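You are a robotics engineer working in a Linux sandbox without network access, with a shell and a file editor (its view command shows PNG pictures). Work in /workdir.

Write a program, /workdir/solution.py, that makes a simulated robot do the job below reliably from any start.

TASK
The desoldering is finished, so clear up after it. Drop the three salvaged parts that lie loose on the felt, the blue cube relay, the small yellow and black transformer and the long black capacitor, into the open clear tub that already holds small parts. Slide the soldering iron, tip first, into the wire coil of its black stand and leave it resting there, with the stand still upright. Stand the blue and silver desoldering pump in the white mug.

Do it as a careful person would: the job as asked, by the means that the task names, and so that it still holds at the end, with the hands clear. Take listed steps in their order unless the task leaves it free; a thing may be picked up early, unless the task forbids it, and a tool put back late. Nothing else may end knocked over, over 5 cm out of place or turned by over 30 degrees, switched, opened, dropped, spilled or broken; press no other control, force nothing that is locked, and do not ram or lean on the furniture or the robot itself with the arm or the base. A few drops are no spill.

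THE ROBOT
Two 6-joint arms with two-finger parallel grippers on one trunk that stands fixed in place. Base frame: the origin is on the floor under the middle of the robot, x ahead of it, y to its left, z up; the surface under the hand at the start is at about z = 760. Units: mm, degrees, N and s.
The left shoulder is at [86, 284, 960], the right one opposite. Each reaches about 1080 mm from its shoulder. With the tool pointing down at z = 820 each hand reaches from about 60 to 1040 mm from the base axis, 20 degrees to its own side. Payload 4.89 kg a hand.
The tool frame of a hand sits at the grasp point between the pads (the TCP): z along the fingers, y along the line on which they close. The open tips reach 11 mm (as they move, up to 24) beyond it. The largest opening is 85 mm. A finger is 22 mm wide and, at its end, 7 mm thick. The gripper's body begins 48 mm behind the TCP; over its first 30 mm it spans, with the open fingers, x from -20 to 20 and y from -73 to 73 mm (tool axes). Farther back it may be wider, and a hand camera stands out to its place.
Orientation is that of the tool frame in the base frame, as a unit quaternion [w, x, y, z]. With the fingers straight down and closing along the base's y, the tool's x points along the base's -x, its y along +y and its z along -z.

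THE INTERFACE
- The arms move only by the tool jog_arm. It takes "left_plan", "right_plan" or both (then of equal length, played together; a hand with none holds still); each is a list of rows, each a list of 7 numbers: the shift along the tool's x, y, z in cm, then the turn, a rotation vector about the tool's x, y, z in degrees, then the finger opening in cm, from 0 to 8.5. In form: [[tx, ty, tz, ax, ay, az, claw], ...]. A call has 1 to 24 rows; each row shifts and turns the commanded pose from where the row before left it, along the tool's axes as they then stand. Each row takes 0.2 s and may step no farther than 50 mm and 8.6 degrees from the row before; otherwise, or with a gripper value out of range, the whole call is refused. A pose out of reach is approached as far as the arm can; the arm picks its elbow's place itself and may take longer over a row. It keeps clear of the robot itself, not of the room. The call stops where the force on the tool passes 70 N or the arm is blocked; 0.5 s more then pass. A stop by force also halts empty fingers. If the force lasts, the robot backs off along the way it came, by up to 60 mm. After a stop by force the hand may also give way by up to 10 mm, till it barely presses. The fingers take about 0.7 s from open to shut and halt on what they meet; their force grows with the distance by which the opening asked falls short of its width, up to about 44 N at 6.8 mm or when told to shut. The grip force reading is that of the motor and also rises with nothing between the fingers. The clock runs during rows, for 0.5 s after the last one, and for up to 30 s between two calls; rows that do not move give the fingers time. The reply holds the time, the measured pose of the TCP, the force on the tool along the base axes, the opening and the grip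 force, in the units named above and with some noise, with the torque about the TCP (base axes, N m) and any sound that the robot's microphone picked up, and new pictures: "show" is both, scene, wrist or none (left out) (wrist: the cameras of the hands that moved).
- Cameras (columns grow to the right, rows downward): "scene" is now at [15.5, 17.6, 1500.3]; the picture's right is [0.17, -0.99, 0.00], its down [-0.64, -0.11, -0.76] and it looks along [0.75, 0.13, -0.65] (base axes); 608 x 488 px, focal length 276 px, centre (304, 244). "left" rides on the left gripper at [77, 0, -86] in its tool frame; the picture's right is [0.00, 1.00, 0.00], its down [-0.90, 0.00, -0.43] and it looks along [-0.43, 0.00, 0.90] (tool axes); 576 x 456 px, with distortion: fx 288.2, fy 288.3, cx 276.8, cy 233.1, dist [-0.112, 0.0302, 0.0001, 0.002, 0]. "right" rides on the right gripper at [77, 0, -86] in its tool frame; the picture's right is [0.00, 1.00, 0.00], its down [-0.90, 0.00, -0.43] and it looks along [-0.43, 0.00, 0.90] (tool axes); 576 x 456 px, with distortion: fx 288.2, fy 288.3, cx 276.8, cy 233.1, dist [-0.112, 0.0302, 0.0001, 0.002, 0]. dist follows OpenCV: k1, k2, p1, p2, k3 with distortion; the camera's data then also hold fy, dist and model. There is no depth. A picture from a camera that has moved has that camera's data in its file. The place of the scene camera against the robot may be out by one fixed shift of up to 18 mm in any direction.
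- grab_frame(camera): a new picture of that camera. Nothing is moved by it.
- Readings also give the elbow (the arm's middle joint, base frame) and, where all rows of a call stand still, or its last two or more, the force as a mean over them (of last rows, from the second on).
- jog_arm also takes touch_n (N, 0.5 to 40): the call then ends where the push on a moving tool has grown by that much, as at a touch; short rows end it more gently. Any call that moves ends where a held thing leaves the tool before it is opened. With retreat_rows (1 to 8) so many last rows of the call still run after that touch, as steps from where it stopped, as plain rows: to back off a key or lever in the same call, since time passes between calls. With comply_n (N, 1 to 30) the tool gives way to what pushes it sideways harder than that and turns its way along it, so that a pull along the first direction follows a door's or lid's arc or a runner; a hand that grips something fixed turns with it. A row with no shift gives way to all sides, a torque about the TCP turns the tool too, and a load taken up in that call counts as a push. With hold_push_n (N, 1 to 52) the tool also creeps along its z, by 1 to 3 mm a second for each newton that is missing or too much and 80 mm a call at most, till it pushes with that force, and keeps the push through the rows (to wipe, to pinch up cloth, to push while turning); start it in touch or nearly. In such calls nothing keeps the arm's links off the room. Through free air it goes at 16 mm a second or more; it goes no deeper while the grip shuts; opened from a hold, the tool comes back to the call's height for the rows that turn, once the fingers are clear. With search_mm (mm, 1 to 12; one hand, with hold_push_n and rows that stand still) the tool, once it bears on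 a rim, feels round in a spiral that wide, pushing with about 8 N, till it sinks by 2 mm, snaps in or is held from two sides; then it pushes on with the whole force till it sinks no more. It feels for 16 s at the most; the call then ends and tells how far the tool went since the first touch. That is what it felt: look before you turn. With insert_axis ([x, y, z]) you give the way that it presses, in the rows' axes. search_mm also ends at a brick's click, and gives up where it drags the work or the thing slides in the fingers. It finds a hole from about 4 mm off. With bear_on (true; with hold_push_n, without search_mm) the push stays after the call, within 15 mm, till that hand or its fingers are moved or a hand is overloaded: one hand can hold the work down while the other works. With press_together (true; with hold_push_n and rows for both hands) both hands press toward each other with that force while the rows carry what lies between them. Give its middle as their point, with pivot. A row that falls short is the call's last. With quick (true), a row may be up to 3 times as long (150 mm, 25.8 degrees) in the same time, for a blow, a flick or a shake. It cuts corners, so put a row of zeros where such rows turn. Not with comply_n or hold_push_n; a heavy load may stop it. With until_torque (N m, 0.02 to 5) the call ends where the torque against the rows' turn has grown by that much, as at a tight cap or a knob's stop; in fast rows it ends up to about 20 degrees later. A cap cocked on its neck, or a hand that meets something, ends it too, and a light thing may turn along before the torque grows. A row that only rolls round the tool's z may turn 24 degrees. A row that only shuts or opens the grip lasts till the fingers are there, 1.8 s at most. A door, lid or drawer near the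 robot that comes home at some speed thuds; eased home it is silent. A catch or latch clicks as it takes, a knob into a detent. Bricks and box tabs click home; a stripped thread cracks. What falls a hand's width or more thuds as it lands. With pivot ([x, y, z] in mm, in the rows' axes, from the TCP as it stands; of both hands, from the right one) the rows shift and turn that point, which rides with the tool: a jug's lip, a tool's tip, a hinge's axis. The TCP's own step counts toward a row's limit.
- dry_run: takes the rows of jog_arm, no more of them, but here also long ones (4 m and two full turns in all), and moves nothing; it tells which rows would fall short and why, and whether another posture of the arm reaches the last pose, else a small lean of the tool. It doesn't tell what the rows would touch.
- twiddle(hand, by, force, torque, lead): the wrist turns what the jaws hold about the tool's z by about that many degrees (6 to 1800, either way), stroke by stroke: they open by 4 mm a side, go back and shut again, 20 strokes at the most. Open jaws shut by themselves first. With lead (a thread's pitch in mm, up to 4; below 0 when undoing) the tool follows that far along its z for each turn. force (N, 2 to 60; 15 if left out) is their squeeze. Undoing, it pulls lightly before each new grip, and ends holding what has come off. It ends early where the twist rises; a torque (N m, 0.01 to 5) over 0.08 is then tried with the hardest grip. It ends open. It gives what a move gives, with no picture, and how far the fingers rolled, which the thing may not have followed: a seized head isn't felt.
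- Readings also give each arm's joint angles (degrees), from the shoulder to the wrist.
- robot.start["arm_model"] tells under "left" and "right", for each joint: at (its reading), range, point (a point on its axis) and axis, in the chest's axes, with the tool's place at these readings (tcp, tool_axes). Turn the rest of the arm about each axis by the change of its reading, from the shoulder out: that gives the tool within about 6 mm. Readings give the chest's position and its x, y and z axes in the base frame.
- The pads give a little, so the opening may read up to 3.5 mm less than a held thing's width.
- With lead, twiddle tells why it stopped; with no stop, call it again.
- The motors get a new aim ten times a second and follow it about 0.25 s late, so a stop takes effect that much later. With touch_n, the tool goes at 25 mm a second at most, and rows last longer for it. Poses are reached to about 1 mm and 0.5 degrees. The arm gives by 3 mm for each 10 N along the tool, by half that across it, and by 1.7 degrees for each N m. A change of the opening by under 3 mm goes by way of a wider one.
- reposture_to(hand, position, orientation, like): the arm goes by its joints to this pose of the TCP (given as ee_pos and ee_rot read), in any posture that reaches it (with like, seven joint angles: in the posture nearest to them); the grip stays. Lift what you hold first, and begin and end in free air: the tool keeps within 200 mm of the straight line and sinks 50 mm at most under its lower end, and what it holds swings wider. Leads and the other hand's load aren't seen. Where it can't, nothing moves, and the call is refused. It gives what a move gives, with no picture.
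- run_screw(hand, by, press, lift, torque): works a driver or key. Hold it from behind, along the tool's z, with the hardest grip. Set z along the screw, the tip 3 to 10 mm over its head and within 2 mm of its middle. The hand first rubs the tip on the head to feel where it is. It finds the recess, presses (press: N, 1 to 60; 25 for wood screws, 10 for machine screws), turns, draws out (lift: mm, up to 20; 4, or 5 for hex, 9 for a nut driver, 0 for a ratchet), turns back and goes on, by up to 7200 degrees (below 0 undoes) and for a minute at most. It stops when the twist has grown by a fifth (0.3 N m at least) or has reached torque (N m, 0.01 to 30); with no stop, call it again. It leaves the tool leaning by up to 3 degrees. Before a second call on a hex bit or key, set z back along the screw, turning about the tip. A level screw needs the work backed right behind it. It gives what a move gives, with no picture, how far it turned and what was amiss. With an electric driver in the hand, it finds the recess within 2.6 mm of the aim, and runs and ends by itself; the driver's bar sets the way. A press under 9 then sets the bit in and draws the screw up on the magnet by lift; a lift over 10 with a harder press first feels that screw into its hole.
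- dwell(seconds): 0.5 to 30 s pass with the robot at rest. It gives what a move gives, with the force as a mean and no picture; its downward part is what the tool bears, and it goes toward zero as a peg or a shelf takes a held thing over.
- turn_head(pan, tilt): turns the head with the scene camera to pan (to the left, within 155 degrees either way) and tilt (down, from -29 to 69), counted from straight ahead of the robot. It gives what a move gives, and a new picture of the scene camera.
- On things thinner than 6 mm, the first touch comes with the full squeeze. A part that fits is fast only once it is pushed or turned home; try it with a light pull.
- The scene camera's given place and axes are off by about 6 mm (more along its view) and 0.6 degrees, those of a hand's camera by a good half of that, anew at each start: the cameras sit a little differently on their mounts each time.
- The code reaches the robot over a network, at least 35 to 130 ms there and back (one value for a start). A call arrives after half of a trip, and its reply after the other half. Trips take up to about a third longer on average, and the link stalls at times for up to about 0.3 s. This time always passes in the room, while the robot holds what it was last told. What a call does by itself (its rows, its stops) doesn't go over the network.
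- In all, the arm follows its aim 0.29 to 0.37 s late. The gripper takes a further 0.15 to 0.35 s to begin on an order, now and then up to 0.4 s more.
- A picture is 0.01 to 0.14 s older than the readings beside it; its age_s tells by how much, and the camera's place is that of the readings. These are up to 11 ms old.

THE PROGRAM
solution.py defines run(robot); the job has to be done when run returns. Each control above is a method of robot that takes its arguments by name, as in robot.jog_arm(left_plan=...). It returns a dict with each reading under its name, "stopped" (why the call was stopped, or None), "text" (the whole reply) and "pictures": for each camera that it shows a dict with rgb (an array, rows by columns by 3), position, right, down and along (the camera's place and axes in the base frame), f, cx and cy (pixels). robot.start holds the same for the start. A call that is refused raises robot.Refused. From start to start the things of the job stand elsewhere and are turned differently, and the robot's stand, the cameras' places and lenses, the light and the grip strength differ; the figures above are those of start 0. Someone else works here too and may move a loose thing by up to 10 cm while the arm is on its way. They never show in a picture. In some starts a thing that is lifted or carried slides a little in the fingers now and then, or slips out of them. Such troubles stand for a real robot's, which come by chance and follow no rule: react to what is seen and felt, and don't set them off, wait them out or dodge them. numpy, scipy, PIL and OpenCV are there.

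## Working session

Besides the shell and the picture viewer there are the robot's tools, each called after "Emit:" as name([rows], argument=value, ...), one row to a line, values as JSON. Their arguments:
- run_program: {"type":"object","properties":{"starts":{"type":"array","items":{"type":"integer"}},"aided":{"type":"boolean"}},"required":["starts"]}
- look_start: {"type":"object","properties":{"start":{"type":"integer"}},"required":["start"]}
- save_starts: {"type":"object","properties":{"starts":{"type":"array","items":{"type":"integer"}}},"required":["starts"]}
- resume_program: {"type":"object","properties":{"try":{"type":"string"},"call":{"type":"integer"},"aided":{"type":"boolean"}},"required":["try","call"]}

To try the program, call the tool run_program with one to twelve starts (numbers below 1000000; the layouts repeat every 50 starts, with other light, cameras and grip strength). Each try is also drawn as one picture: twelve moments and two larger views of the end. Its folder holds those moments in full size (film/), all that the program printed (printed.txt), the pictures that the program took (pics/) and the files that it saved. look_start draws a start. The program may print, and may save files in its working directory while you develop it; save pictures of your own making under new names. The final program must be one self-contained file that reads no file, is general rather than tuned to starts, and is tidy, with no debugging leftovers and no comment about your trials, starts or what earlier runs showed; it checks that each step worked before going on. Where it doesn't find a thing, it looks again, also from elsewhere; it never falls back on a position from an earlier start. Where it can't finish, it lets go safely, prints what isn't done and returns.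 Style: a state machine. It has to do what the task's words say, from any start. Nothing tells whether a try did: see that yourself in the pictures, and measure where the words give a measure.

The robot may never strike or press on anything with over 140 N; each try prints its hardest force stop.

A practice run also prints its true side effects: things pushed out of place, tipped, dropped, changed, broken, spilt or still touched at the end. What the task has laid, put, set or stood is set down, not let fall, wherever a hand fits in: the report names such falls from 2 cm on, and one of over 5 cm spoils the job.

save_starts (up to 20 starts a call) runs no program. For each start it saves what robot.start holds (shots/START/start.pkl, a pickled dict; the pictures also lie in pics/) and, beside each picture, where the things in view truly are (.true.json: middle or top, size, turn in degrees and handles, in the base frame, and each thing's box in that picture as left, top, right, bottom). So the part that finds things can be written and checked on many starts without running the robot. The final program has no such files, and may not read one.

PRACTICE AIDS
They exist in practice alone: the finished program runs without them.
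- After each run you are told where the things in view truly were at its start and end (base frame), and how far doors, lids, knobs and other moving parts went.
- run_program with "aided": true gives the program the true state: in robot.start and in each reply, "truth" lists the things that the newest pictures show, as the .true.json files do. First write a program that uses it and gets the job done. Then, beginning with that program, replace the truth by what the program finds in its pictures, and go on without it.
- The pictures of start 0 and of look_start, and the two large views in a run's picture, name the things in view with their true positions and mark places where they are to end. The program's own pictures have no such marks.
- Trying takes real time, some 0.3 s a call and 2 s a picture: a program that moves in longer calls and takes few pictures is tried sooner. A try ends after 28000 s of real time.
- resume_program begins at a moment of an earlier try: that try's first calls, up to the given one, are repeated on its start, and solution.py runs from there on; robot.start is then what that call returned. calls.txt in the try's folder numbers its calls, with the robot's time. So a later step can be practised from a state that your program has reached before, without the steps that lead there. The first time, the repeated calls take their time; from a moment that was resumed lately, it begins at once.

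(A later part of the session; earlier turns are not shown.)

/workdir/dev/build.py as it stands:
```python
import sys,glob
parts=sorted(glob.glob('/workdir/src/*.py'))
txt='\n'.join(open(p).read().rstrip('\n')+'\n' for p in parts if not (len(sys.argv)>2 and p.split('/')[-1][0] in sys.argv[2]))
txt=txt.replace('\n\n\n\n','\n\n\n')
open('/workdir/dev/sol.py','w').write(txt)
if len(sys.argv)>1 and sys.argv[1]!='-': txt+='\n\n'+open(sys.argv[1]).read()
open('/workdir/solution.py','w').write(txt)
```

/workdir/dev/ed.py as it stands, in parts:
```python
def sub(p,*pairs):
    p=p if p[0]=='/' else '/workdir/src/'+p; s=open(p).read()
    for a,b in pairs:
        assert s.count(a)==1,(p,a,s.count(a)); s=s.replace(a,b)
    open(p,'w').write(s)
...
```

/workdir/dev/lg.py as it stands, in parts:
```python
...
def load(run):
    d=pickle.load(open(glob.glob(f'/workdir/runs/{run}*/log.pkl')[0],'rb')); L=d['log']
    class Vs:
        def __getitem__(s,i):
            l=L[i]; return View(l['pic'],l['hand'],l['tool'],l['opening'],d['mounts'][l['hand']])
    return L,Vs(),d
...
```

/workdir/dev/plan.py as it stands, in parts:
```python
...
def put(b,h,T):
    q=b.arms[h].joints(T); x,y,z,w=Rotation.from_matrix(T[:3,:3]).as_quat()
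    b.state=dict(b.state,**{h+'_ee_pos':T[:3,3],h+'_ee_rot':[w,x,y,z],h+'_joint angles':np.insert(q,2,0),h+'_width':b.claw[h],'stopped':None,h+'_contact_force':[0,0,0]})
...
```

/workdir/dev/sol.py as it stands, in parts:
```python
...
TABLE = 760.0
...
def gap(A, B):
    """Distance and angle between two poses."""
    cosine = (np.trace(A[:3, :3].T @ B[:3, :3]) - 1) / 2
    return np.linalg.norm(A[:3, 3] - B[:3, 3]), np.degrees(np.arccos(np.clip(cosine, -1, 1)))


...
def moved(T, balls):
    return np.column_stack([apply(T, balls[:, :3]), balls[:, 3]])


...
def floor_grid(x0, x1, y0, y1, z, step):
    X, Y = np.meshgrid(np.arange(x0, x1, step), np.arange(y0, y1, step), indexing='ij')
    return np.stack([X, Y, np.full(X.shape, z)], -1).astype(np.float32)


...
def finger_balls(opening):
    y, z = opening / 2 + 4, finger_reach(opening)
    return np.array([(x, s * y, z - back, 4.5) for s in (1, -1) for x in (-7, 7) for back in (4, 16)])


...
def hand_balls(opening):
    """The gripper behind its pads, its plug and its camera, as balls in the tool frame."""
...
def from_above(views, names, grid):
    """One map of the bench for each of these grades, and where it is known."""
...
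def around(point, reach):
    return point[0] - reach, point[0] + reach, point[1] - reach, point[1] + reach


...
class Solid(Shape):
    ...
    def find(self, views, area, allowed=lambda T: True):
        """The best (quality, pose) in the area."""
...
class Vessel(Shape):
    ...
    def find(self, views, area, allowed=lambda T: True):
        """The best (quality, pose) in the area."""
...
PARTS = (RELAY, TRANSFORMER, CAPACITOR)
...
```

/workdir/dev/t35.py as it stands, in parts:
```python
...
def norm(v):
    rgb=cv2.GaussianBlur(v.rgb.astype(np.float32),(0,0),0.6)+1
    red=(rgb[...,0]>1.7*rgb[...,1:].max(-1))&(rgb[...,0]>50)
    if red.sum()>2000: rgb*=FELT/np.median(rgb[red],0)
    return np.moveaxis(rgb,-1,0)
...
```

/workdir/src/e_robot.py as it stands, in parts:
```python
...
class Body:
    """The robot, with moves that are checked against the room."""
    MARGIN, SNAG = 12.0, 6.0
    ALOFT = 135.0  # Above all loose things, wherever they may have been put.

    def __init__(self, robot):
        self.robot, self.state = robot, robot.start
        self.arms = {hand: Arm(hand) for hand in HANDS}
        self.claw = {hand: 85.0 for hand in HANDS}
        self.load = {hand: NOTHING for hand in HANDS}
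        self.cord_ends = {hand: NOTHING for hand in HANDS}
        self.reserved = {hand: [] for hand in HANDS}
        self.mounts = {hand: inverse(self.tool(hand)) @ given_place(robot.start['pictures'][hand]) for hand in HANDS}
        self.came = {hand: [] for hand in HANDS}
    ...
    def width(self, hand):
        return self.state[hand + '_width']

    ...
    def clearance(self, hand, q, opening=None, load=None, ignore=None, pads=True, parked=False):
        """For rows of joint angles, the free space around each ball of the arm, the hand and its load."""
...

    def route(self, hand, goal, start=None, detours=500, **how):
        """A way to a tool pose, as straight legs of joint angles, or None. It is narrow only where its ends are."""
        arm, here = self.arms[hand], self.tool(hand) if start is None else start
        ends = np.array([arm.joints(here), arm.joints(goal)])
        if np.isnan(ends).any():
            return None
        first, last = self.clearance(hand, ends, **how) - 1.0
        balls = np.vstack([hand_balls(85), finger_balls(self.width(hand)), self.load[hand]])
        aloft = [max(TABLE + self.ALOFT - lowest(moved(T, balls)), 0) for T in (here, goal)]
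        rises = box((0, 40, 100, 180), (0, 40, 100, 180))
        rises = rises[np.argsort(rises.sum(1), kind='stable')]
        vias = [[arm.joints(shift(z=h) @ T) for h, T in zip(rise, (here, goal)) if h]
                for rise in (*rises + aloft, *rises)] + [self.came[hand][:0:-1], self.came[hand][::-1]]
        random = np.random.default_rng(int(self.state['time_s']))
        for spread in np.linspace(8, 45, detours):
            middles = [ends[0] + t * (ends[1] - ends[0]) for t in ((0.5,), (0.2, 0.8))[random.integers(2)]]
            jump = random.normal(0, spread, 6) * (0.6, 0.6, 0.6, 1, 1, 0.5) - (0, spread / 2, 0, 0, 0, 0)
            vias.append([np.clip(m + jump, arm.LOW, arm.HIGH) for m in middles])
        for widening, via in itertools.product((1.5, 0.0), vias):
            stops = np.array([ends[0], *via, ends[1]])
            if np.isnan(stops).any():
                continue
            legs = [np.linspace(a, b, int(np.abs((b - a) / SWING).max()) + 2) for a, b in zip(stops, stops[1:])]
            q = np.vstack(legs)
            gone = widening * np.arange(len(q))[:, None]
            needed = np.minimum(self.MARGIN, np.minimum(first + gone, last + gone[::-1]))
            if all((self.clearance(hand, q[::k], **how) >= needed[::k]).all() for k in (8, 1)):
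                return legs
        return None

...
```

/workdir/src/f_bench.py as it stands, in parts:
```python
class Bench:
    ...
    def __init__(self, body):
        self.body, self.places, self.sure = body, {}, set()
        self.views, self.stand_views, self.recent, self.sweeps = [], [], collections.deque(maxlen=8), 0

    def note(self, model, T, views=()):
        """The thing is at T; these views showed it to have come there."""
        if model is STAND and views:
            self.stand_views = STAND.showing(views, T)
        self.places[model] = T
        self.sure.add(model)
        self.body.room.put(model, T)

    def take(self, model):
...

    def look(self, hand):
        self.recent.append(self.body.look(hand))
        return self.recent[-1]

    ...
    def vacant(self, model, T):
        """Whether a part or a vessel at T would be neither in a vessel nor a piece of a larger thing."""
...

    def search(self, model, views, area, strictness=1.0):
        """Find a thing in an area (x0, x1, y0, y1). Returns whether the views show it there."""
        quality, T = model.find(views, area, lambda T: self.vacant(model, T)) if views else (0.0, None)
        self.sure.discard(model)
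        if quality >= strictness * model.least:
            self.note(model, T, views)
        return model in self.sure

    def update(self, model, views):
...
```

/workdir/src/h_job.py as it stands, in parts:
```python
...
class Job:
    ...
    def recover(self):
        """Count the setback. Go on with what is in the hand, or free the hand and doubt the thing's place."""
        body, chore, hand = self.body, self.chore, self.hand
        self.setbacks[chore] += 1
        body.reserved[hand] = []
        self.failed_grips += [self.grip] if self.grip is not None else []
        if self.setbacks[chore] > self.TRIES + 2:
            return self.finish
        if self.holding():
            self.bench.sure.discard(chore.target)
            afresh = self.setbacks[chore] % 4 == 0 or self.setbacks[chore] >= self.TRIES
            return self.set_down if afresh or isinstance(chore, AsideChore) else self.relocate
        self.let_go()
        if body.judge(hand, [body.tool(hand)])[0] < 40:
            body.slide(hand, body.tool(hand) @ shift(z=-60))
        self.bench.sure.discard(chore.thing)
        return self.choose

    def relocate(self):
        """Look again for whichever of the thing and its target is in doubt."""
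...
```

View /workdir/view/a.png

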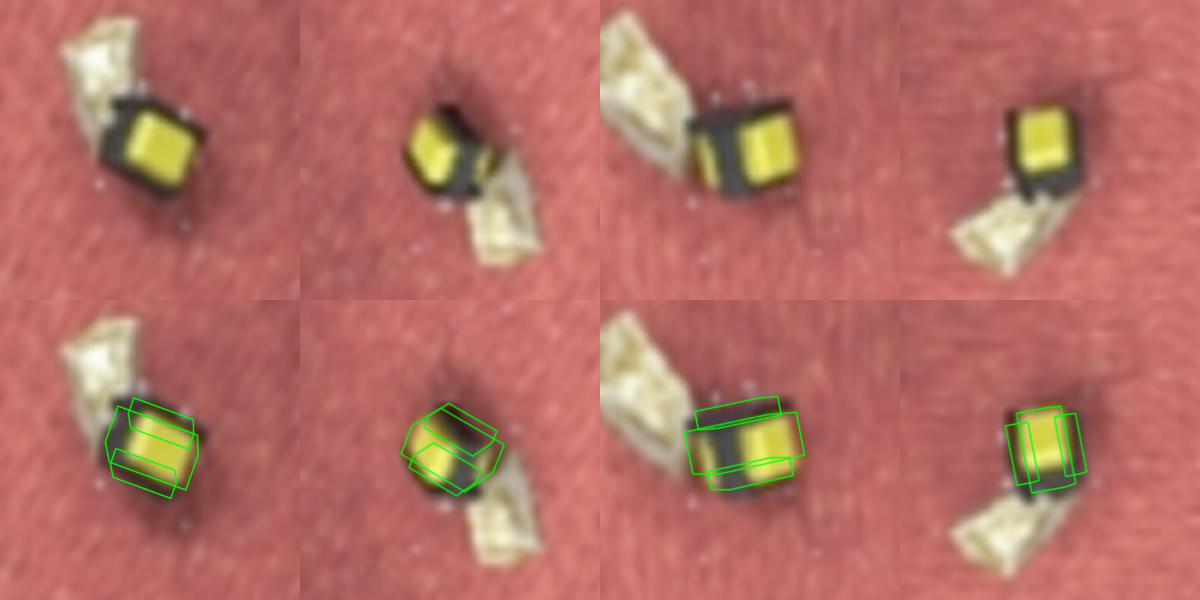

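```bash
cd /workdir && cat dev/ed.py && cat dev/plan.py && python - <<'E'
import sys; sys.path.insert(0,'dev')
from ed import *
sub('e_robot.py',
("""    ALOFT = 135.0  # Above all loose things, wherever they may have been put.
""","""    ALOFT = 135.0  # Above all loose things, wherever they may have been put.
    SWAY = 0.2  # How far a load may swivel in the fingers, for each mm from the grip.
"""),
("""    def route(self, hand, goal, start=None, detours=500, **how):""","""    def route(self, hand, goal, start=None, detours=500, load=None, **how):"""),
("""        first, last = self.clearance(hand, ends, **how) - 1.0
        balls = np.vstack([hand_balls(85), finger_balls(self.width(hand)), self.load[hand]])
""","""        load = self.load[hand] if load is None else load
        how['load'] = load + np.outer(np.linalg.norm(load[:, :3], axis=1), (0, 0, 0, self.SWAY))
        first, last = self.clearance(hand, ends, **how) - 1.0
        balls = np.vstack([hand_balls(85), finger_balls(self.width(hand)), how['load']])
"""))
sub('f_bench.py',
("""        self.body, self.places, self.sure = body, {}, set()
""","""        self.body, self.places, self.first_places, self.sure, self.lost = body, {}, {}, set(), set()
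"""),
("""        self.places[model] = T
        self.sure.add(model)
""","""        self.places[model] = T
        self.first_places.setdefault(model, T)
        self.sure.add(model)
"""),
("""    def look(self, hand):
        self.recent""","""    def lose(self, model):
        \"\"\"The thing may have fallen or been moved.\"\"\"
        self.sure.discard(model)
        if model in PARTS and model in self.first_places:
            self.lost.add(model)

    def look(self, hand):
        self.recent"""),
("""    def search(self, model, views, area, strictness=1.0):
        \"\"\"Find a thing in an area (x0, x1, y0, y1). Returns whether the views show it there.\"\"\"
        quality, T = model.find(views, area, lambda T: self.vacant(model, T)) if views else (0.0, None)
        self.sure.discard(model)
        if quality >= strictness * model.least:
            self.note(model, T, views)
        return model in self.sure
""","""    def was_vacant(self, model, T):
        \"\"\"Whether nothing but this part lay at T when the bench was surveyed.\"\"\"
        bare = from_above(self.views, [model.ground], floor_grid(*around(T[:3, 3], 5), TABLE + 3, 2))[0].mean()
        return self.vacant(model, T) and (bare > 0.6 or gap(T, self.first_places[model])[0] < 20)

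    def search(self, model, views, area, strictness=1.0):
        \"\"\"Whether the views show a thing in an area (x0, x1, y0, y1). A lost part may lie on any of its sides,
        so a poorer likeness will do for it where nothing else lay before.\"\"\"
        self.sure.discard(model)
        for share, allowed in [(strictness, self.vacant)] + [(0.5, self.was_vacant)] * (model in self.lost):
            quality, T = model.find(views, area, lambda T: allowed(model, T)) if views else (0.0, None)
            if quality >= share * model.least:
                self.note(model, T, views)
                return True
        return False
"""))
sub('h_job.py',
("""        self.bench.sure.discard(chore.thing)
        return self.choose

    def relocate""","""        self.bench.lose(chore.thing)
        return self.choose

    def relocate"""))
E
python dev/build.py && cd dev && time python plan.py 2>&1 | tail -40
```

```text
def sub(p,*pairs):
    p=p if p[0]=='/' else '/workdir/src/'+p; s=open(p).read()
    for a,b in pairs:
        assert s.count(a)==1,(p,a,s.count(a)); s=s.replace(a,b)
    open(p,'w').write(s)
def cut(p,a,b,new):
    p=p if p[0]=='/' else '/workdir/src/'+p; s=open(p).read(); assert s.count(a)==1,(a,s.count(a)); i=s.index(a); j=s.index(b,i) if b else len(s)
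    open(p,'w').write(s[:i]+new+s[j:])
from sol import *
import pickle,sys,time; from tab import truth
np.set_printoptions(precision=0,suppress=True,linewidth=200)
N={'relay':'blue relay','transformer':'small yellow transformer','capacitor':'long black capacitor','iron':'soldering iron','pump':'blue desoldering pump','stand':'soldering iron stand','tub':'clear parts tub','mug':'mug'}
def true_pose(m,t):
    t=t[N[m.name]]; c=np.array(t['centre'],float); y=t['yaw']
    if m is MUG: c=c-19*heading(y)
    if m is STAND: c=c-13.5*heading(y+90)
    if m is CAPACITOR: y+=90
    c[2]=TABLE+getattr(m,'rest',0)
    return shift(*c)@turn(z=y)@shift(-{'iron':120.5,'pump':104}.get(m.name,0))
class Fake:
    class Refused(Exception): pass
    def __init__(s,n): s.start=pickle.load(open(f'/workdir/shots/{n}/start.pkl','rb'))
def put(b,h,T):
    q=b.arms[h].joints(T); x,y,z,w=Rotation.from_matrix(T[:3,:3]).as_quat()
    b.state=dict(b.state,**{h+'_ee_pos':T[:3,3],h+'_ee_rot':[w,x,y,z],h+'_joint angles':np.insert(q,2,0),h+'_width':b.claw[h],'stopped':None,h+'_contact_force':[0,0,0]})
def make(n,edit=None):
    J=Job(Fake(n)); b=J.body; t=truth(n); R=b.room
    if edit: edit(t)
    R.cells=floor_grid(R.X0,R.X1,R.Y0,R.Y1,TABLE,8); R.height=np.zeros(R.cells.shape[:2])
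    st=t[N['stand']]; t0=truth(0); s0=t0[N['stand']]
    B=shift(*st['centre'][:2])@turn(z=st['yaw']-s0['yaw'])@shift(*-np.array(s0['centre'][:2]))
    P=apply(inverse(B),R.cells)
    for x0,x1,y0,y1,h in ((484,830,443,900,392),(830,900,500,900,392),(830,940,275,385,110),(840,940,505,595,80),(990,1110,-230,-70,90),(770,850,-900,-480,150),(735,795,-180,-120,50),(825,880,-290,-235,50),(752,808,-428,-372,45),(580,750,-800,-690,90)):
        R.height[(P[...,0]>x0)&(P[...,0]<x1)&(P[...,1]>y0)&(P[...,1]<y1)]=h
    m0=R.measure; R.measure=lambda *a:None
    for m in (STAND,TUB,MUG,IRON,PUMP)+PARTS:
        if N[m.name] in t: J.bench.note(m,true_pose(m,t))
    m0(R.things.values())
    J.bench.clutter=lambda g,*a:np.zeros(len(g))
    def follow(h,poses,step,**k): put(b,h,poses[-1]); b.rows=getattr(b,'rows',0)+len(poses)
    b.follow=follow; b.look=lambda h:None
    def claw(h,w): b.claw[h]=w; put(b,h,b.tool(h))
    b.set_claw=claw
    for h in HANDS: put(b,h,shift(380,400*SIDE[h],HIGH)@downward(180))
    return J
def test(n,edit=None,only=None):
    J=make(n,edit); b=J.body; out=[]
    for c in J.chores:
        if only and c.thing.name not in only: continue
        J.chore=c; txt=c.thing.name[:4]
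        try:
            if c.thing not in J.bench.places or c.target not in J.bench.places: out.append(txt+' -'); continue
            J.bench.review=lambda v:None; J.overlook(); h,G=J.best_grip(); J.hand=h; txt+=f' {h[0]} p{np.degrees(np.arcsin(G[2,0])):.0f}'+(f'r{np.degrees(np.arcsin(G[2,1])):.0f}' if abs(G[2,1])>.01 else '')
            b.park(OTHER[h]); b.set_claw(h,c.opening); b.travel(h,G@shift(z=-J.HOVER)); put(b,h,G); b.set_claw(h,c.width)
            J.set_hold(inverse(G)@J.bench.places[c.thing]); J.bench.take(c.thing); put(b,h,shift(z=c.lift)@G)
            txt+=f' c{J.best_seat(h,J.hold)[0]:.0f}'
            J.carry()
            if isinstance(c,RodChore):
                J.line_up=lambda s:True; J.align(); txt+=f' w{len(J.watchers)}'
                b.room.put(c.thing,J.seat@J.hold)
            put(b,h,J.seat); b.set_claw(h,c.width+c.loosen); J.set_hold(None)
            put(b,h,c.retreat(J.seat,J.way_out))
            if c.thing is IRON:
                z=b.tool(h)[:3,3].copy(); W=(b.tool(OTHER[h])@b.mounts[OTHER[h]])[:3,2]; txt+=f' ang{np.degrees(np.arccos(W@(b.tool(h)@b.mounts[h])[:3,2])):.0f}'
                b.park(OTHER[h]); b.soar(h,b.tool(h),400); txt+=f' up{b.tool(h)[:3,3]-z}'
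        except Trouble as e:
            txt+=' !!'+str(e); J.hand and J.set_hold(None)
            for h in HANDS: put(b,h,shift(380,400*SIDE[h],HIGH)@downward(180))
        out.append(txt)
    try:
        for h in HANDS: b.park(h)
    except Trouble as e: out.append('!!park')
    return ' | '.join(out)
if __name__=='__main__':
    from multiprocessing import Pool
    S=[int(a) for a in sys.argv[1:]] or range(30)
    with Pool(2) as p:
        for n,r in zip(S,p.imap(test,S)): print(n,r)
0 rela l p-8 c17 | tran l p0r8 c10 | capa r p0 c13 | iron r p42 c6 w2 ang55 up[  0.   0. 164.] | pump l p6 c3 w2
1 rela l p0 c11 | tran l p0 c12 | capa l p16 c3 | iron l p-6 c22 w2 ang89 up[  0.   0. 230.] | pump r p-24 c4 w2
2 rela r p8 c25 | tran r p0 c25 | capa r p0 c16 | iron r p42 c11 w2 ang55 up[ -0.  -0. 164.] | pump r p18 c3 w2
3 rela r p48r-11 c6 | tran r p8 c12 | capa r p0 c10 | iron l p30 c7 w2 ang75 up[  0.  -0. 171.] | pump l p42 c2 w2
4 rela l p0 c11 | tran l p8 c8 | capa l p-8 c7 | iron r p42 c9 w2 ang55 up[ -0.  -0. 164.] | pump l p30 c2 w2
5 rela r p0 c14 | tran r p0 c10 | capa r p0 c8 | iron r p30 c10 w2 ang94 up[  0.   0. 171.] | pump r p18 c6 w2
6 rela r p-8 c56 | tran r p0 c57 | capa r p0 c41 | iron r p42 c6 w2 ang55 up[  0.   0. 164.] | pump r p6 c4 w2
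7 rela r p32 c21 | tran r p0 c23 | capa r p0 c15 | iron r p42 c13 w2 ang55 up[ -0.  -0. 164.] | pump r p18 c3 w2
8 rela r p0 c23 | tran r p0 c24 | capa r p0 c15 | iron r p42 c6 w2 ang55 up[ -0.  -0. 164.] | pump r p24 c3 w2
9 rela r p0 c23 | tran r p0 c21 | capa r p0 c15 | iron r p42 c6 w2 ang55 up[  0.   0. 164.] | pump r p18 c3 w2
10 rela r p0 c30 | tran r p0 c27 | capa r p0 c22 | iron l p30 c9 w2 ang87 up[  0.   0. 181.] | pump l p30 c3 w2
11 rela r p0 c22 | tran r p0 c18 | capa r p0 c14 | iron r p42 c10 w2 ang55 up[ -0.  -0. 164.] | pump r p18 c4 w2
12 rela - | tran r p0 c34 | capa r p0 c23 | iron r p42 c6 w2 ang55 up[ -0.  -0. 164.] | pump r p18 c3 w2
13 rela l p40 c9 | tran l p0r8 c10 | capa r p0 c13 | iron r p42 c12 w2 ang55 up[  0.  -0. 174.] | pump l p18 c3 w2
14 rela r p0 c24 | tran r p0 c19 | capa r p0 c15 | iron r p-12 c10 w2 ang73 up[ -0.  -0. 186.] | pump l p30 c3 w2
15 rela r p-8 c7 | tran r p0 c10 | capa r p0 c8 | iron r p42 c7 w2 ang55 up[  0.   0. 164.] | pump r p30 c3 w2
16 rela l p0 c35 | tran l p8 c33 | capa r p0 c31 | iron r p30 c11 w2 ang94 up[  0.   0. 171.] | pump r p18 c4 w2
17 rela r p0 c12 | tran r p0 c11 | capa r p0 c9 | iron r p42 c7 w2 ang55 up[  0.   0. 164.] | pump r p30 c3 w2
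18 rela r p0 c42 | tran r p0 c43 | capa r p0 c34 | iron r p42 c7 w2 ang55 up[  0.   0. 164.] | pump l p18 c3 w2
19 rela l p0 c41 | tran l p8 c43 | capa r p0 c34 | iron r p42 c9 w2 ang55 up[  0.   0. 164.] | pump l p30 c3 w2
20 rela l p-8 c8 | tran l p0 c9 | capa l p-16 c2 | iron l p-6 c20 w2 ang89 up[  0.   0. 230.] | pump r p30 c3 w2
21 rela r p0 c15 | tran r p0 c18 | capa r p0 c14 | iron r p42 c6 w2 ang55 up[  0.   0. 164.] | pump r p18 c3 w2
22 rela r p0 c18 | tran r p0 c17 | capa r p0 c13 | iron r p42 c11 w2 ang55 up[ -0.  -0. 164.] | pump r p18 c4 w2
23 rela r p0 c20 | tran r p0 c17 | capa r p0 c13 | iron r p42 c6 w2 ang55 up[  0.   0. 164.] | pump l p30 c4 w2
24 rela r p0 c22 | tran r p0 c23 | capa r p0 c15 | iron r p42 c10 w2 ang55 up[ -0.  -0. 164.] | pump r p24 c4 w1
25 rela r p0 c12 | tran r p0 c9 | capa r p0 c7 | iron r p42 c9 w2 ang55 up[  0.  -0. 164.] | pump r p24 c3 w1
26 rela l p8 c10 | tran l p0r8 c5 | capa r p0 c6 | iron r p42 c11 w2 ang33 up[  0.   0. 164.] | pump r p24 c3 w2
27 rela r p0 c35 | tran r p0 c35 | capa r p0 c26 | iron r p30 c11 w2 ang94 up[ -0.  -0. 171.] | pump l p30 c3 w2
28 rela l p48r5 c10 | tran l p-8 c7 | capa l p0r8 c2 | iron r p42 c6 w2 ang55 up[  0.   0. 164.] | pump r p18 c3 w2
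29 rela l p0 c39 | tran l p8 c40 | capa r p0 c44 | iron r p30 c11 w2 ang94 up[  0.  -0. 171.] | pump r p6 c4 w2
real	7m27.972s
user	13m51.853s
sys	0m7.094s
```

```bash
cd /workdir; python dev/build.py dev/trace.py
```

```text
(no output)
```

Emit:
run_program(starts=[258,255,301,320,303,313,324,305], aided=true)

```text
start 258: the program ran to its end; ended at 1261 s after 499 calls; force stops 0; side effects: iron is still touched; picture: runs/048_start258/film.png
truly, at the start (base frame, mm): small yellow transformer middle [570.0, 180.0, 768.0], turned -90.0 degrees; clear parts tub middle [672.0, 308.0, 788.0], turned 34.0 degrees; blue relay middle [505.0, 320.0, 767.0], turned 58.0 degrees; long black capacitor middle [470.0, 170.0, 766.0], turned -90.0 degrees; soldering iron middle [517.0, -135.0, 771.0], turned 55.0 degrees; iron stand coil top [696.0, -27.0, 803.0], turned -117.0 degrees; blue desoldering pump middle [529.0, 71.0, 770.0], turned 0.0 degrees; mug middle [698.0, 161.0, 807.0], turned -40.0 degrees; soldering iron stand middle [699.0, -42.0, 818.0], turned -117.0 degrees; soldering iron heat dial middle [550.0, -88.0, 780.0], turned to 150.0 degrees (shut 0.0, open 250.0); desoldering pump release button middle [524.0, 71.0, 784.0], slid to -0.0 (shut 0.0, open 3.0); black speaker cabinet middle [611.0, 528.0, 945.0], turned -90.0 degrees; desoldering pump plunger middle [565.0, 71.0, 774.0], slid to 45.0 (shut 0.0, open 48.0); brass wool middle [715.0, -200.0, 781.0], slid to -0.0 (shut 0.0, open 14.0); soldering iron cord middle [563.0, -270.0, 766.0]; brass wool tip cleaner middle [715.0, -200.0, 775.0], turned -90.0 degrees
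truly, at the end (base frame, mm): small yellow transformer middle [665.0, 279.0, 782.0], turned -91.0 degrees; clear parts tub middle [673.0, 308.0, 788.0], turned 34.0 degrees; blue relay middle [690.0, 319.0, 786.0], turned 115.0 degrees; long black capacitor middle [671.0, 301.0, 776.0], turned 164.0 degrees; soldering iron middle [517.0, -134.0, 880.0], turned 55.0 degrees; iron stand coil top [696.0, -27.0, 803.0], turned -117.0 degrees; blue desoldering pump middle [529.0, 71.0, 770.0], turned 0.0 degrees; mug middle [698.0, 161.0, 807.0], turned -40.0 degrees; soldering iron stand middle [699.0, -42.0, 818.0], turned -117.0 degrees; soldering iron heat dial middle [550.0, -87.0, 889.0], turned to 150.0 degrees (shut 0.0, open 250.0); soldering iron cord middle [565.0, -270.0, 789.0]; desoldering pump release button middle [524.0, 71.0, 784.0], slid to -0.0 (shut 0.0, open 3.0); desoldering pump plunger middle [565.0, 71.0, 774.0], slid to 45.0 (shut 0.0, open 48.0); brass wool middle [715.0, -200.0, 781.0], slid to -0.0 (shut 0.0, open 14.0); brass wool tip cleaner middle [715.0, -200.0, 775.0], turned -90.0 degrees; repair note middle [400.0, -223.0, 693.0]
truly, parts that move: soldering iron heat dial turns from 0 (shut) to 250 (open) degrees: 150 at the start, 150 to 150 on the way, 150 at the end; desoldering pump release button slides from 0 (shut) to 3 (open) mm: -0 at the start, -0 to -0 on the way, -0 at the end; desoldering pump plunger slides from 0 (shut) to 48 (open) mm: 45 at the start, 45 to 45 on the way, 45 at the end; brass wool slides from 0 (shut) to 14 (open) mm: -0 at the start, -0 to -0 on the way, -0 at the end; tweezers leg turns from 0 (shut) to 5 (open) degrees: -0 at the start, -0 to -0 on the way, -0 at the end; left bench drawer slides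 from 0 (shut) to 320 (open) mm: 92 at the start, 92 to 92 on the way, 92 at the end
carry: the relay is not in the hand
carry: the transformer is not in the hand
relocate: the transformer was not found
relocate: the transformer was not found
approach: the transformer is no longer there
approach: the transformer is no longer there
grasp: the transformer is not in the hand
relocate: the transformer was not found
carry: the capacitor is not in the hand
verify: the capacitor is not seen in the tub
grasp: the capacitor has moved
verify: the capacitor is not seen in the tub
grasp: the capacitor has moved

start 255: the program ran to its end; ended at 596 s after 252 calls; force stops 0; side effects: none; picture: runs/048_start255/film.png
truly, at the start (base frame, mm): small yellow transformer middle [620.0, 130.0, 768.0], turned -90.0 degrees; clear parts tub middle [731.0, 116.0, 788.0], turned -176.0 degrees; blue relay middle [575.0, -35.0, 767.0], turned 74.0 degrees; long black capacitor middle [520.0, 120.0, 766.0], turned -90.0 degrees; soldering iron middle [570.0, -268.0, 771.0], turned 163.0 degrees; iron stand coil top [746.0, -77.0, 803.0], turned -117.0 degrees; blue desoldering pump middle [579.0, 21.0, 770.0], turned -1.0 degrees; mug middle [917.0, 102.0, 807.0], turned 154.0 degrees; soldering iron stand middle [749.0, -92.0, 818.0], turned -117.0 degrees; soldering iron heat dial middle [516.0, -251.0, 780.0], turned to 150.0 degrees (shut 0.0, open 250.0); desoldering pump release button middle [574.0, 21.0, 784.0], slid to -0.0 (shut 0.0, open 3.0); desoldering pump plunger middle [615.0, 20.0, 774.0], slid to 45.0 (shut 0.0, open 48.0); black speaker cabinet middle [661.0, 478.0, 945.0], turned -90.0 degrees; brass wool middle [765.0, -250.0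, 781.0], slid to -0.0 (shut 0.0, open 14.0); brass wool tip cleaner middle [765.0, -250.0, 775.0], turned -90.0 degrees; repair note middle [450.0, -273.0, 693.0]
truly, at the end (base frame, mm): small yellow transformer middle [728.0, 127.0, 771.0], turned -57.0 degrees; clear parts tub middle [731.0, 116.0, 788.0], turned -176.0 degrees; blue relay middle [746.0, 117.0, 771.0], turned 177.0 degrees; long black capacitor middle [722.0, 97.0, 777.0], turned 133.0 degrees; soldering iron middle [865.0, -98.0, 894.0], turned -31.0 degrees; iron stand coil top [799.0, -59.0, 803.0], turned -121.0 degrees; blue desoldering pump middle [950.0, 116.0, 869.0], turned 54.0 degrees; mug middle [917.0, 102.0, 807.0], turned 154.0 degrees; soldering iron stand middle [802.0, -74.0, 818.0], turned -121.0 degrees; black speaker cabinet middle [661.0, 478.0, 945.0], turned -90.0 degrees
truly, parts that move: soldering iron heat dial turns from 0 (shut) to 250 (open) degrees: 150 at the start, 150 to 150 on the way, 150 at the end; desoldering pump release button slides from 0 (shut) to 3 (open) mm: -0 at the start, -0 to -0 on the way, -0 at the end; desoldering pump plunger slides from 0 (shut) to 48 (open) mm: 45 at the start, 45 to 45 on the way, 45 at the end; brass wool slides from 0 (shut) to 14 (open) mm: -0 at the start, -0 to -0 on the way, -0 at the end; tweezers leg turns from 0 (shut) to 5 (open) degrees: -0 at the start, -0 to -0 on the way, -0 at the end; left bench drawer slides from 0 (shut) to 320 (open) mm: 92 at the start, 92 to 92 on the way, 92 at the end
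align: the iron is not in line with the stand
align: the pump is not in line with the mug
align: the pump is not in line with the mug
align: the pump is not in line with the mug
align: the pump is not in line with the mug

start 301: the program ran to its end; ended at 521 s after 225 calls; force stops 0; side effects: none; picture: runs/048_start301/film.png
truly, at the start (base frame, mm): small yellow transformer middle [780.0, -80.0, 768.0], turned 90.0 degrees; clear parts tub middle [657.0, -217.0, 788.0], turned 163.0 degrees; blue relay middle [770.0, 71.0, 767.0], turned 178.0 degrees; long black capacitor middle [880.0, -70.0, 766.0], turned 90.0 degrees; soldering iron middle [912.0, 220.0, 771.0], turned -69.0 degrees; iron stand coil top [654.0, 127.0, 803.0], turned 63.0 degrees; blue desoldering pump middle [821.0, 23.0, 773.0], turned -170.0 degrees; mug middle [564.0, -34.0, 807.0], turned -5.0 degrees; soldering iron stand middle [651.0, 142.0, 818.0], turned 63.0 degrees; lid middle [515.0, -180.0, 812.0], turned 90.0 degrees; lidded spare tub middle [515.0, -180.0, 787.0], turned 90.0 degrees; pale yellow disc capacitor middle [635.0, -215.0, 776.0], turned -177.0 degrees; red film capacitor middle [633.0, -198.0, 767.0], turned -127.0 degrees; dark purple capacitor middle [653.0, -225.0, 770.0], turned -147.0 degrees; eight-pin chip middle [645.0, -191.0, 766.0], turned -147.0 degrees; black speaker cabinet middle [739.0, -427.0, 945.0], turned 90.0 degrees
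truly, at the end (base frame, mm): small yellow transformer middle [656.0, -201.0, 770.0], turned -38.0 degrees; clear parts tub middle [657.0, -217.0, 788.0], turned 163.0 degrees; blue relay middle [667.0, -216.0, 771.0], turned 52.0 degrees; long black capacitor middle [643.0, -234.0, 777.0], turned 136.0 degrees; soldering iron middle [588.0, 163.0, 895.0], turned 150.0 degrees; iron stand coil top [655.0, 127.0, 803.0], turned 63.0 degrees; blue desoldering pump middle [525.0, -44.0, 856.0], turned -148.0 degrees; mug middle [564.0, -34.0, 807.0], turned -5.0 degrees; soldering iron stand middle [651.0, 142.0, 818.0], turned 63.0 degrees; lid middle [270.0, -695.0, 970.0], turned 120.0 degrees; soldering iron cord middle [615.0, 423.0, 863.0]; black relay middle [362.0, 327.0, 771.0], turned 90.0 degrees; sponge middle [510.0, -400.0, 776.0]; green power supply board middle [350.0, 300.0, 769.0], turned 90.0 degrees; cross screwdriver middle [480.0, 510.0, 775.0], turned 92.0 degrees; black speaker cabinet middle [739.0, -427.0, 945.0], turned 90.0 degrees
truly, parts that move: brass wool slides from 0 (shut) to 14 (open) mm: -0 at the start, -0 to -0 on the way, -0 at the end; tweezers leg turns from 0 (shut) to 5 (open) degrees: -0 at the start, -0 to -0 on the way, -0 at the end; desoldering pump plunger slides from 0 (shut) to 48 (open) mm: 45 at the start, 45 to 45 on the way, 45 at the end; soldering iron heat dial turns from 0 (shut) to 250 (open) degrees: 150 at the start, 150 to 150 on the way, 150 at the end; desoldering pump release button slides from 0 (shut) to 3 (open) mm: -0 at the start, -0 to -0 on the way, -0 at the end

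start 320: the program ran to its end; ended at 549 s after 235 calls; force stops 0; side effects: none; picture: runs/048_start320/film.png
truly, at the start (base frame, mm): small yellow transformer middle [780.0, -80.0, 768.0], turned 90.0 degrees; clear parts tub middle [675.0, -160.0, 788.0], turned -135.0 degrees; blue relay middle [661.0, -253.0, 767.0], turned -54.0 degrees; long black capacitor middle [880.0, -70.0, 766.0], turned 90.0 degrees; soldering iron middle [865.0, 192.0, 771.0], turned -30.0 degrees; iron stand coil top [654.0, 127.0, 803.0], turned 63.0 degrees; blue desoldering pump middle [821.0, 29.0, 770.0], turned 179.0 degrees; mug middle [519.0, -15.0, 807.0], turned -155.0 degrees; soldering iron stand middle [651.0, 142.0, 818.0], turned 63.0 degrees; lid middle [515.0, -180.0, 812.0], turned 90.0 degrees; lidded spare tub middle [515.0, -180.0, 787.0], turned 90.0 degrees; black speaker cabinet middle [739.0, -427.0, 945.0], turned 90.0 degrees; sponge middle [510.0, -400.0, 776.0]; pale yellow disc capacitor middle [663.0, -178.0, 776.0], turned -116.0 degrees; dark purple capacitor middle [680.0, -167.0, 770.0], turned -85.0 degrees; black flux brush middle [469.0, 272.0, 764.0], turned 93.0 degrees
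truly, at the end (base frame, mm): small yellow transformer middle [662.0, -152.0, 770.0], turned 102.0 degrees; clear parts tub middle [676.0, -159.0, 788.0], turned -135.0 degrees; blue relay middle [683.0, -144.0, 774.0], turned 1.0 degrees; long black capacitor middle [670.0, -168.0, 784.0], turned 144.0 degrees; soldering iron middle [589.0, 159.0, 896.0], turned 153.0 degrees; iron stand coil top [654.0, 126.0, 803.0], turned 63.0 degrees; blue desoldering pump middle [532.0, 17.0, 856.0], turned 90.0 degrees; mug middle [519.0, -15.0, 807.0], turned -155.0 degrees; soldering iron stand middle [651.0, 141.0, 818.0], turned 63.0 degrees; soldering iron heat dial middle [564.0, 182.0, 943.0], turned to 150.0 degrees (shut 0.0, open 250.0); soldering iron cord middle [513.0, 410.0, 832.0]; lid middle [270.0, -695.0, 970.0], turned 120.0 degrees; blue box capacitor middle [367.0, 352.0, 770.0], turned 90.0 degrees; black relay middle [362.0, 327.0, 771.0], turned 90.0 degrees; yellow box capacitor middle [328.0, 340.0, 770.0], turned 90.0 degrees; yellow taped choke middle [334.0, 310.0, 770.0], turned 90.0 degrees
truly, parts that move: brass wool slides from 0 (shut) to 14 (open) mm: -0 at the start, -0 to -0 on the way, -0 at the end; tweezers leg turns from 0 (shut) to 5 (open) degrees: -0 at the start, -0 to -0 on the way, -0 at the end; desoldering pump plunger slides from 0 (shut) to 48 (open) mm: 45 at the start, 45 to 45 on the way, 45 at the end; soldering iron heat dial turns from 0 (shut) to 250 (open) degrees: 150 at the start, 150 to 150 on the way, 150 at the end; desoldering pump release button slides from 0 (shut) to 3 (open) mm: -0 at the start, -0 to -0 on the way, -0 at the end
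grasp: the pump did not come up

start 303: the program ran to its end; ended at 486 s after 224 calls; force stops 0; side effects: none; picture: runs/048_start303/film.png
truly, at the start (base frame, mm): small yellow transformer middle [570.0, 230.0, 768.0], turned -90.0 degrees; clear parts tub middle [647.0, 263.0, 788.0], turned -175.0 degrees; blue relay middle [649.0, 341.0, 767.0], turned -120.0 degrees; long black capacitor middle [470.0, 220.0, 766.0], turned -90.0 degrees; soldering iron middle [459.0, -70.0, 771.0], turned -104.0 degrees; iron stand coil top [696.0, 23.0, 803.0], turned -117.0 degrees; blue desoldering pump middle [529.0, 121.0, 770.0], turned -1.0 degrees; mug middle [870.0, 171.0, 807.0], turned 176.0 degrees; soldering iron stand middle [699.0, 8.0, 818.0], turned -117.0 degrees; black speaker cabinet middle [611.0, 578.0, 945.0], turned -90.0 degrees; soldering iron heat dial middle [446.0, -125.0, 780.0], turned to 150.0 degrees (shut 0.0, open 250.0); rosin lump middle [568.0, 350.0, 764.0], turned -90.0 degrees; desoldering pump release button middle [524.0, 121.0, 784.0], slid to -0.0 (shut 0.0, open 3.0); pale yellow disc capacitor middle [626.0, 256.0, 776.0], turned -155.0 degrees; small black capacitor middle [653.0, 283.0, 769.0], turned -179.0 degrees; desoldering pump plunger middle [565.0, 120.0, 774.0], slid to 45.0 (shut 0.0, open 48.0)
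truly, at the end (base frame, mm): small yellow transformer middle [641.0, 278.0, 771.0], turned -128.0 degrees; clear parts tub middle [647.0, 263.0, 788.0], turned -175.0 degrees; blue relay middle [658.0, 267.0, 771.0], turned -92.0 degrees; long black capacitor middle [639.0, 242.0, 777.0], turned 4.0 degrees; soldering iron middle [765.0, -13.0, 897.0], turned -28.0 degrees; iron stand coil top [696.0, 23.0, 803.0], turned -117.0 degrees; blue desoldering pump middle [905.0, 186.0, 856.0], turned 44.0 degrees; mug middle [870.0, 171.0, 807.0], turned 176.0 degrees; soldering iron stand middle [700.0, 8.0, 818.0], turned -117.0 degrees; black speaker cabinet middle [611.0, 578.0, 945.0], turned -90.0 degrees; penlight battery middle [450.0, -420.0, 767.0], turned -90.0 degrees; penlight battery middle [490.0, -420.0, 767.0], turned -82.0 degrees; cartridge fuse middle [479.0, -501.0, 763.0], turned -60.0 degrees
truly, parts that move: soldering iron heat dial turns from 0 (shut) to 250 (open) degrees: 150 at the start, 150 to 150 on the way, 150 at the end; desoldering pump release button slides from 0 (shut) to 3 (open) mm: -0 at the start, -0 to -0 on the way, -0 at the end; desoldering pump plunger slides from 0 (shut) to 48 (open) mm: 45 at the start, 45 to 45 on the way, 45 at the end; brass wool slides from 0 (shut) to 14 (open) mm: -0 at the start, -0 to -0 on the way, -0 at the end; tweezers leg turns from 0 (shut) to 5 (open) degrees: -0 at the start, -0 to -0 on the way, -0 at the end; left bench drawer slides from 0 (shut) to 320 (open) mm: 92 at the start, 92 to 92 on the way, 92 at the end
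grasp: the iron did not come up

start 313: the program ran to its end; ended at 438 s after 198 calls; force stops 0; side effects: none; picture: runs/048_start313/film.png
truly, at the start (base frame, mm): small yellow transformer middle [670.0, 230.0, 768.0], turned -90.0 degrees; clear parts tub middle [762.0, 224.0, 788.0], turned -17.0 degrees; blue relay middle [762.0, 369.0, 767.0], turned 99.0 degrees; long black capacitor middle [570.0, 220.0, 766.0], turned -90.0 degrees; soldering iron middle [658.0, -162.0, 772.0], turned -96.0 degrees; iron stand coil top [796.0, 23.0, 803.0], turned -117.0 degrees; blue desoldering pump middle [629.0, 121.0, 770.0], turned -1.0 degrees; mug middle [934.0, 172.0, 807.0], turned 135.0 degrees; soldering iron stand middle [799.0, 8.0, 818.0], turned -117.0 degrees; black speaker cabinet middle [711.0, 577.0, 945.0], turned -90.0 degrees; soldering iron heat dial middle [652.0, -219.0, 783.0], turned to 150.0 degrees (shut 0.0, open 250.0); repair note middle [500.0, -173.0, 693.0]; rosin lump middle [668.0, 350.0, 764.0], turned -90.0 degrees; soldering iron cord middle [674.0, -361.0, 768.0]; brass wool middle [815.0, -150.0, 781.0], slid to -0.0 (shut 0.0, open 14.0); desoldering pump release button middle [624.0, 121.0, 784.0], slid to -0.0 (shut 0.0, open 3.0)
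truly, at the end (base frame, mm): small yellow transformer middle [752.0, 241.0, 783.0], turned -149.0 degrees; clear parts tub middle [762.0, 224.0, 788.0], turned -17.0 degrees; blue relay middle [753.0, 210.0, 771.0], turned 121.0 degrees; long black capacitor middle [755.0, 213.0, 785.0], turned -30.0 degrees; soldering iron middle [864.0, -12.0, 894.0], turned -27.0 degrees; iron stand coil top [796.0, 23.0, 803.0], turned -117.0 degrees; blue desoldering pump middle [962.0, 179.0, 856.0], turned 48.0 degrees; mug middle [934.0, 172.0, 807.0], turned 135.0 degrees; soldering iron stand middle [800.0, 8.0, 818.0], turned -117.0 degrees; black speaker cabinet middle [711.0, 577.0, 945.0], turned -90.0 degrees
truly, parts that move: soldering iron heat dial turns from 0 (shut) to 250 (open) degrees: 150 at the start, 150 to 150 on the way, 150 at the end; brass wool slides from 0 (shut) to 14 (open) mm: -0 at the start, -0 to -0 on the way, -0 at the end; desoldering pump release button slides from 0 (shut) to 3 (open) mm: -0 at the start, -0 to -0 on the way, -0 at the end; desoldering pump plunger slides from 0 (shut) to 48 (open) mm: 45 at the start, 45 to 45 on the way, 45 at the end; left bench drawer slides from 0 (shut) to 320 (open) mm: 92 at the start, 92 to 92 on the way, 92 at the end; tweezers leg turns from 0 (shut) to 5 (open) degrees: -0 at the start, -0 to -0 on the way, -0 at the end

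start 324: the program ran to its end; ended at 488 s after 200 calls; force stops 0; side effects: none; picture: runs/048_start324/film.png
truly, at the start (base frame, mm): small yellow transformer middle [570.0, 180.0, 768.0], turned -90.0 degrees; clear parts tub middle [689.0, 287.0, 788.0], turned -56.0 degrees; blue relay middle [664.0, 136.0, 767.0], turned 44.0 degrees; long black capacitor middle [470.0, 170.0, 766.0], turned -90.0 degrees; soldering iron middle [535.0, -255.0, 771.0], turned -94.0 degrees; iron stand coil top [696.0, -27.0, 803.0], turned -117.0 degrees; blue desoldering pump middle [529.0, 71.0, 770.0], turned -1.0 degrees; mug middle [871.0, 132.0, 807.0], turned -124.0 degrees; soldering iron stand middle [699.0, -42.0, 818.0], turned -117.0 degrees; black speaker cabinet middle [611.0, 528.0, 945.0], turned -90.0 degrees; rosin lump middle [568.0, 300.0, 764.0], turned -90.0 degrees; black transistor middle [674.0, 310.0, 766.0], turned -6.0 degrees; black capacitor middle [690.0, 316.0, 770.0], turned 69.0 degrees; desoldering pump release button middle [524.0, 71.0, 784.0], slid to -0.0 (shut 0.0, open 3.0); dark purple capacitor middle [697.0, 290.0, 770.0], turned -7.0 degrees; pale yellow disc capacitor middle [705.0, 272.0, 776.0], turned -37.0 degrees
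truly, at the end (base frame, mm): small yellow transformer middle [685.0, 306.0, 775.0], turned -25.0 degrees; clear parts tub middle [690.0, 287.0, 788.0], turned -56.0 degrees; blue relay middle [716.0, 289.0, 771.0], turned 91.0 degrees; long black capacitor middle [685.0, 282.0, 776.0], turned -27.0 degrees; soldering iron middle [762.0, -60.0, 896.0], turned -27.0 degrees; iron stand coil top [696.0, -27.0, 803.0], turned -117.0 degrees; blue desoldering pump middle [893.0, 168.0, 856.0], turned 51.0 degrees; mug middle [871.0, 132.0, 807.0], turned -124.0 degrees; soldering iron stand middle [700.0, -42.0, 818.0], turned -117.0 degrees; black speaker cabinet middle [611.0, 528.0, 945.0], turned -90.0 degrees; penlight battery middle [450.0, -470.0, 767.0], turned -90.0 degrees; penlight battery middle [490.0, -470.0, 767.0], turned -82.0 degrees
truly, parts that move: desoldering pump release button slides from 0 (shut) to 3 (open) mm: -0 at the start, -0 to -0 on the way, -0 at the end; brass wool slides from 0 (shut) to 14 (open) mm: -0 at the start, -0 to -0 on the way, -0 at the end; soldering iron heat dial turns from 0 (shut) to 250 (open) degrees: 150 at the start, 150 to 150 on the way, 150 at the end; desoldering pump plunger slides from 0 (shut) to 48 (open) mm: 45 at the start, 45 to 45 on the way, 45 at the end; tweezers leg turns from 0 (shut) to 5 (open) degrees: -0 at the start, -0 to -0 on the way, -0 at the end; left bench drawer slides from 0 (shut) to 320 (open) mm: 92 at the start, 92 to 92 on the way, 92 at the end

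start 305: the program ran to its end; ended at 470 s after 202 calls; force stops 0; side effects: none; picture: runs/048_start305/film.png
truly, at the start (base frame, mm): small yellow transformer middle [620.0, 130.0, 768.0], turned -90.0 degrees; clear parts tub middle [731.0, 116.0, 788.0], turned -176.0 degrees; blue relay middle [575.0, -35.0, 767.0], turned 74.0 degrees; long black capacitor middle [520.0, 120.0, 766.0], turned -90.0 degrees; soldering iron middle [570.0, -268.0, 771.0], turned 163.0 degrees; iron stand coil top [746.0, -77.0, 803.0], turned -117.0 degrees; blue desoldering pump middle [579.0, 21.0, 770.0], turned -1.0 degrees; mug middle [917.0, 102.0, 807.0], turned 154.0 degrees; soldering iron stand middle [749.0, -92.0, 818.0], turned -117.0 degrees; soldering iron heat dial middle [516.0, -251.0, 780.0], turned to 150.0 degrees (shut 0.0, open 250.0); black speaker cabinet middle [661.0, 477.0, 945.0], turned -90.0 degrees; rosin lump middle [618.0, 250.0, 764.0], turned -90.0 degrees; brass wool middle [765.0, -250.0, 781.0], slid to -0.0 (shut 0.0, open 14.0); brass wool tip cleaner middle [765.0, -250.0, 775.0], turned -90.0 degrees; desoldering pump release button middle [574.0, 21.0, 784.0], slid to -0.0 (shut 0.0, open 3.0); pale yellow disc capacitor middle [710.0, 110.0, 776.0], turned -157.0 degrees
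truly, at the end (base frame, mm): small yellow transformer middle [723.0, 137.0, 774.0], turned -66.0 degrees; clear parts tub middle [731.0, 116.0, 788.0], turned -176.0 degrees; blue relay middle [745.0, 118.0, 774.0], turned -180.0 degrees; long black capacitor middle [720.0, 97.0, 777.0], turned -12.0 degrees; soldering iron middle [815.0, -114.0, 898.0], turned -28.0 degrees; iron stand coil top [745.0, -77.0, 803.0], turned -118.0 degrees; blue desoldering pump middle [957.0, 91.0, 856.0], turned -3.0 degrees; mug middle [917.0, 102.0, 807.0], turned 154.0 degrees; soldering iron stand middle [748.0, -92.0, 818.0], turned -118.0 degrees; black speaker cabinet middle [661.0, 477.0, 945.0], turned -90.0 degrees
truly, parts that move: soldering iron heat dial turns from 0 (shut) to 250 (open) degrees: 150 at the start, 150 to 150 on the way, 150 at the end; brass wool slides from 0 (shut) to 14 (open) mm: -0 at the start, -0 to -0 on the way, -0 at the end; desoldering pump release button slides from 0 (shut) to 3 (open) mm: -0 at the start, -0 to -0 on the way, -0 at the end; desoldering pump plunger slides from 0 (shut) to 48 (open) mm: 45 at the start, 45 to 45 on the way, 45 at the end; tweezers leg turns from 0 (shut) to 5 (open) degrees: -0 at the start, -0 to -0 on the way, -0 at the end; left bench drawer slides from 0 (shut) to 320 (open) mm: 92 at the start, 92 to 92 on the way, 92 at the end
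```

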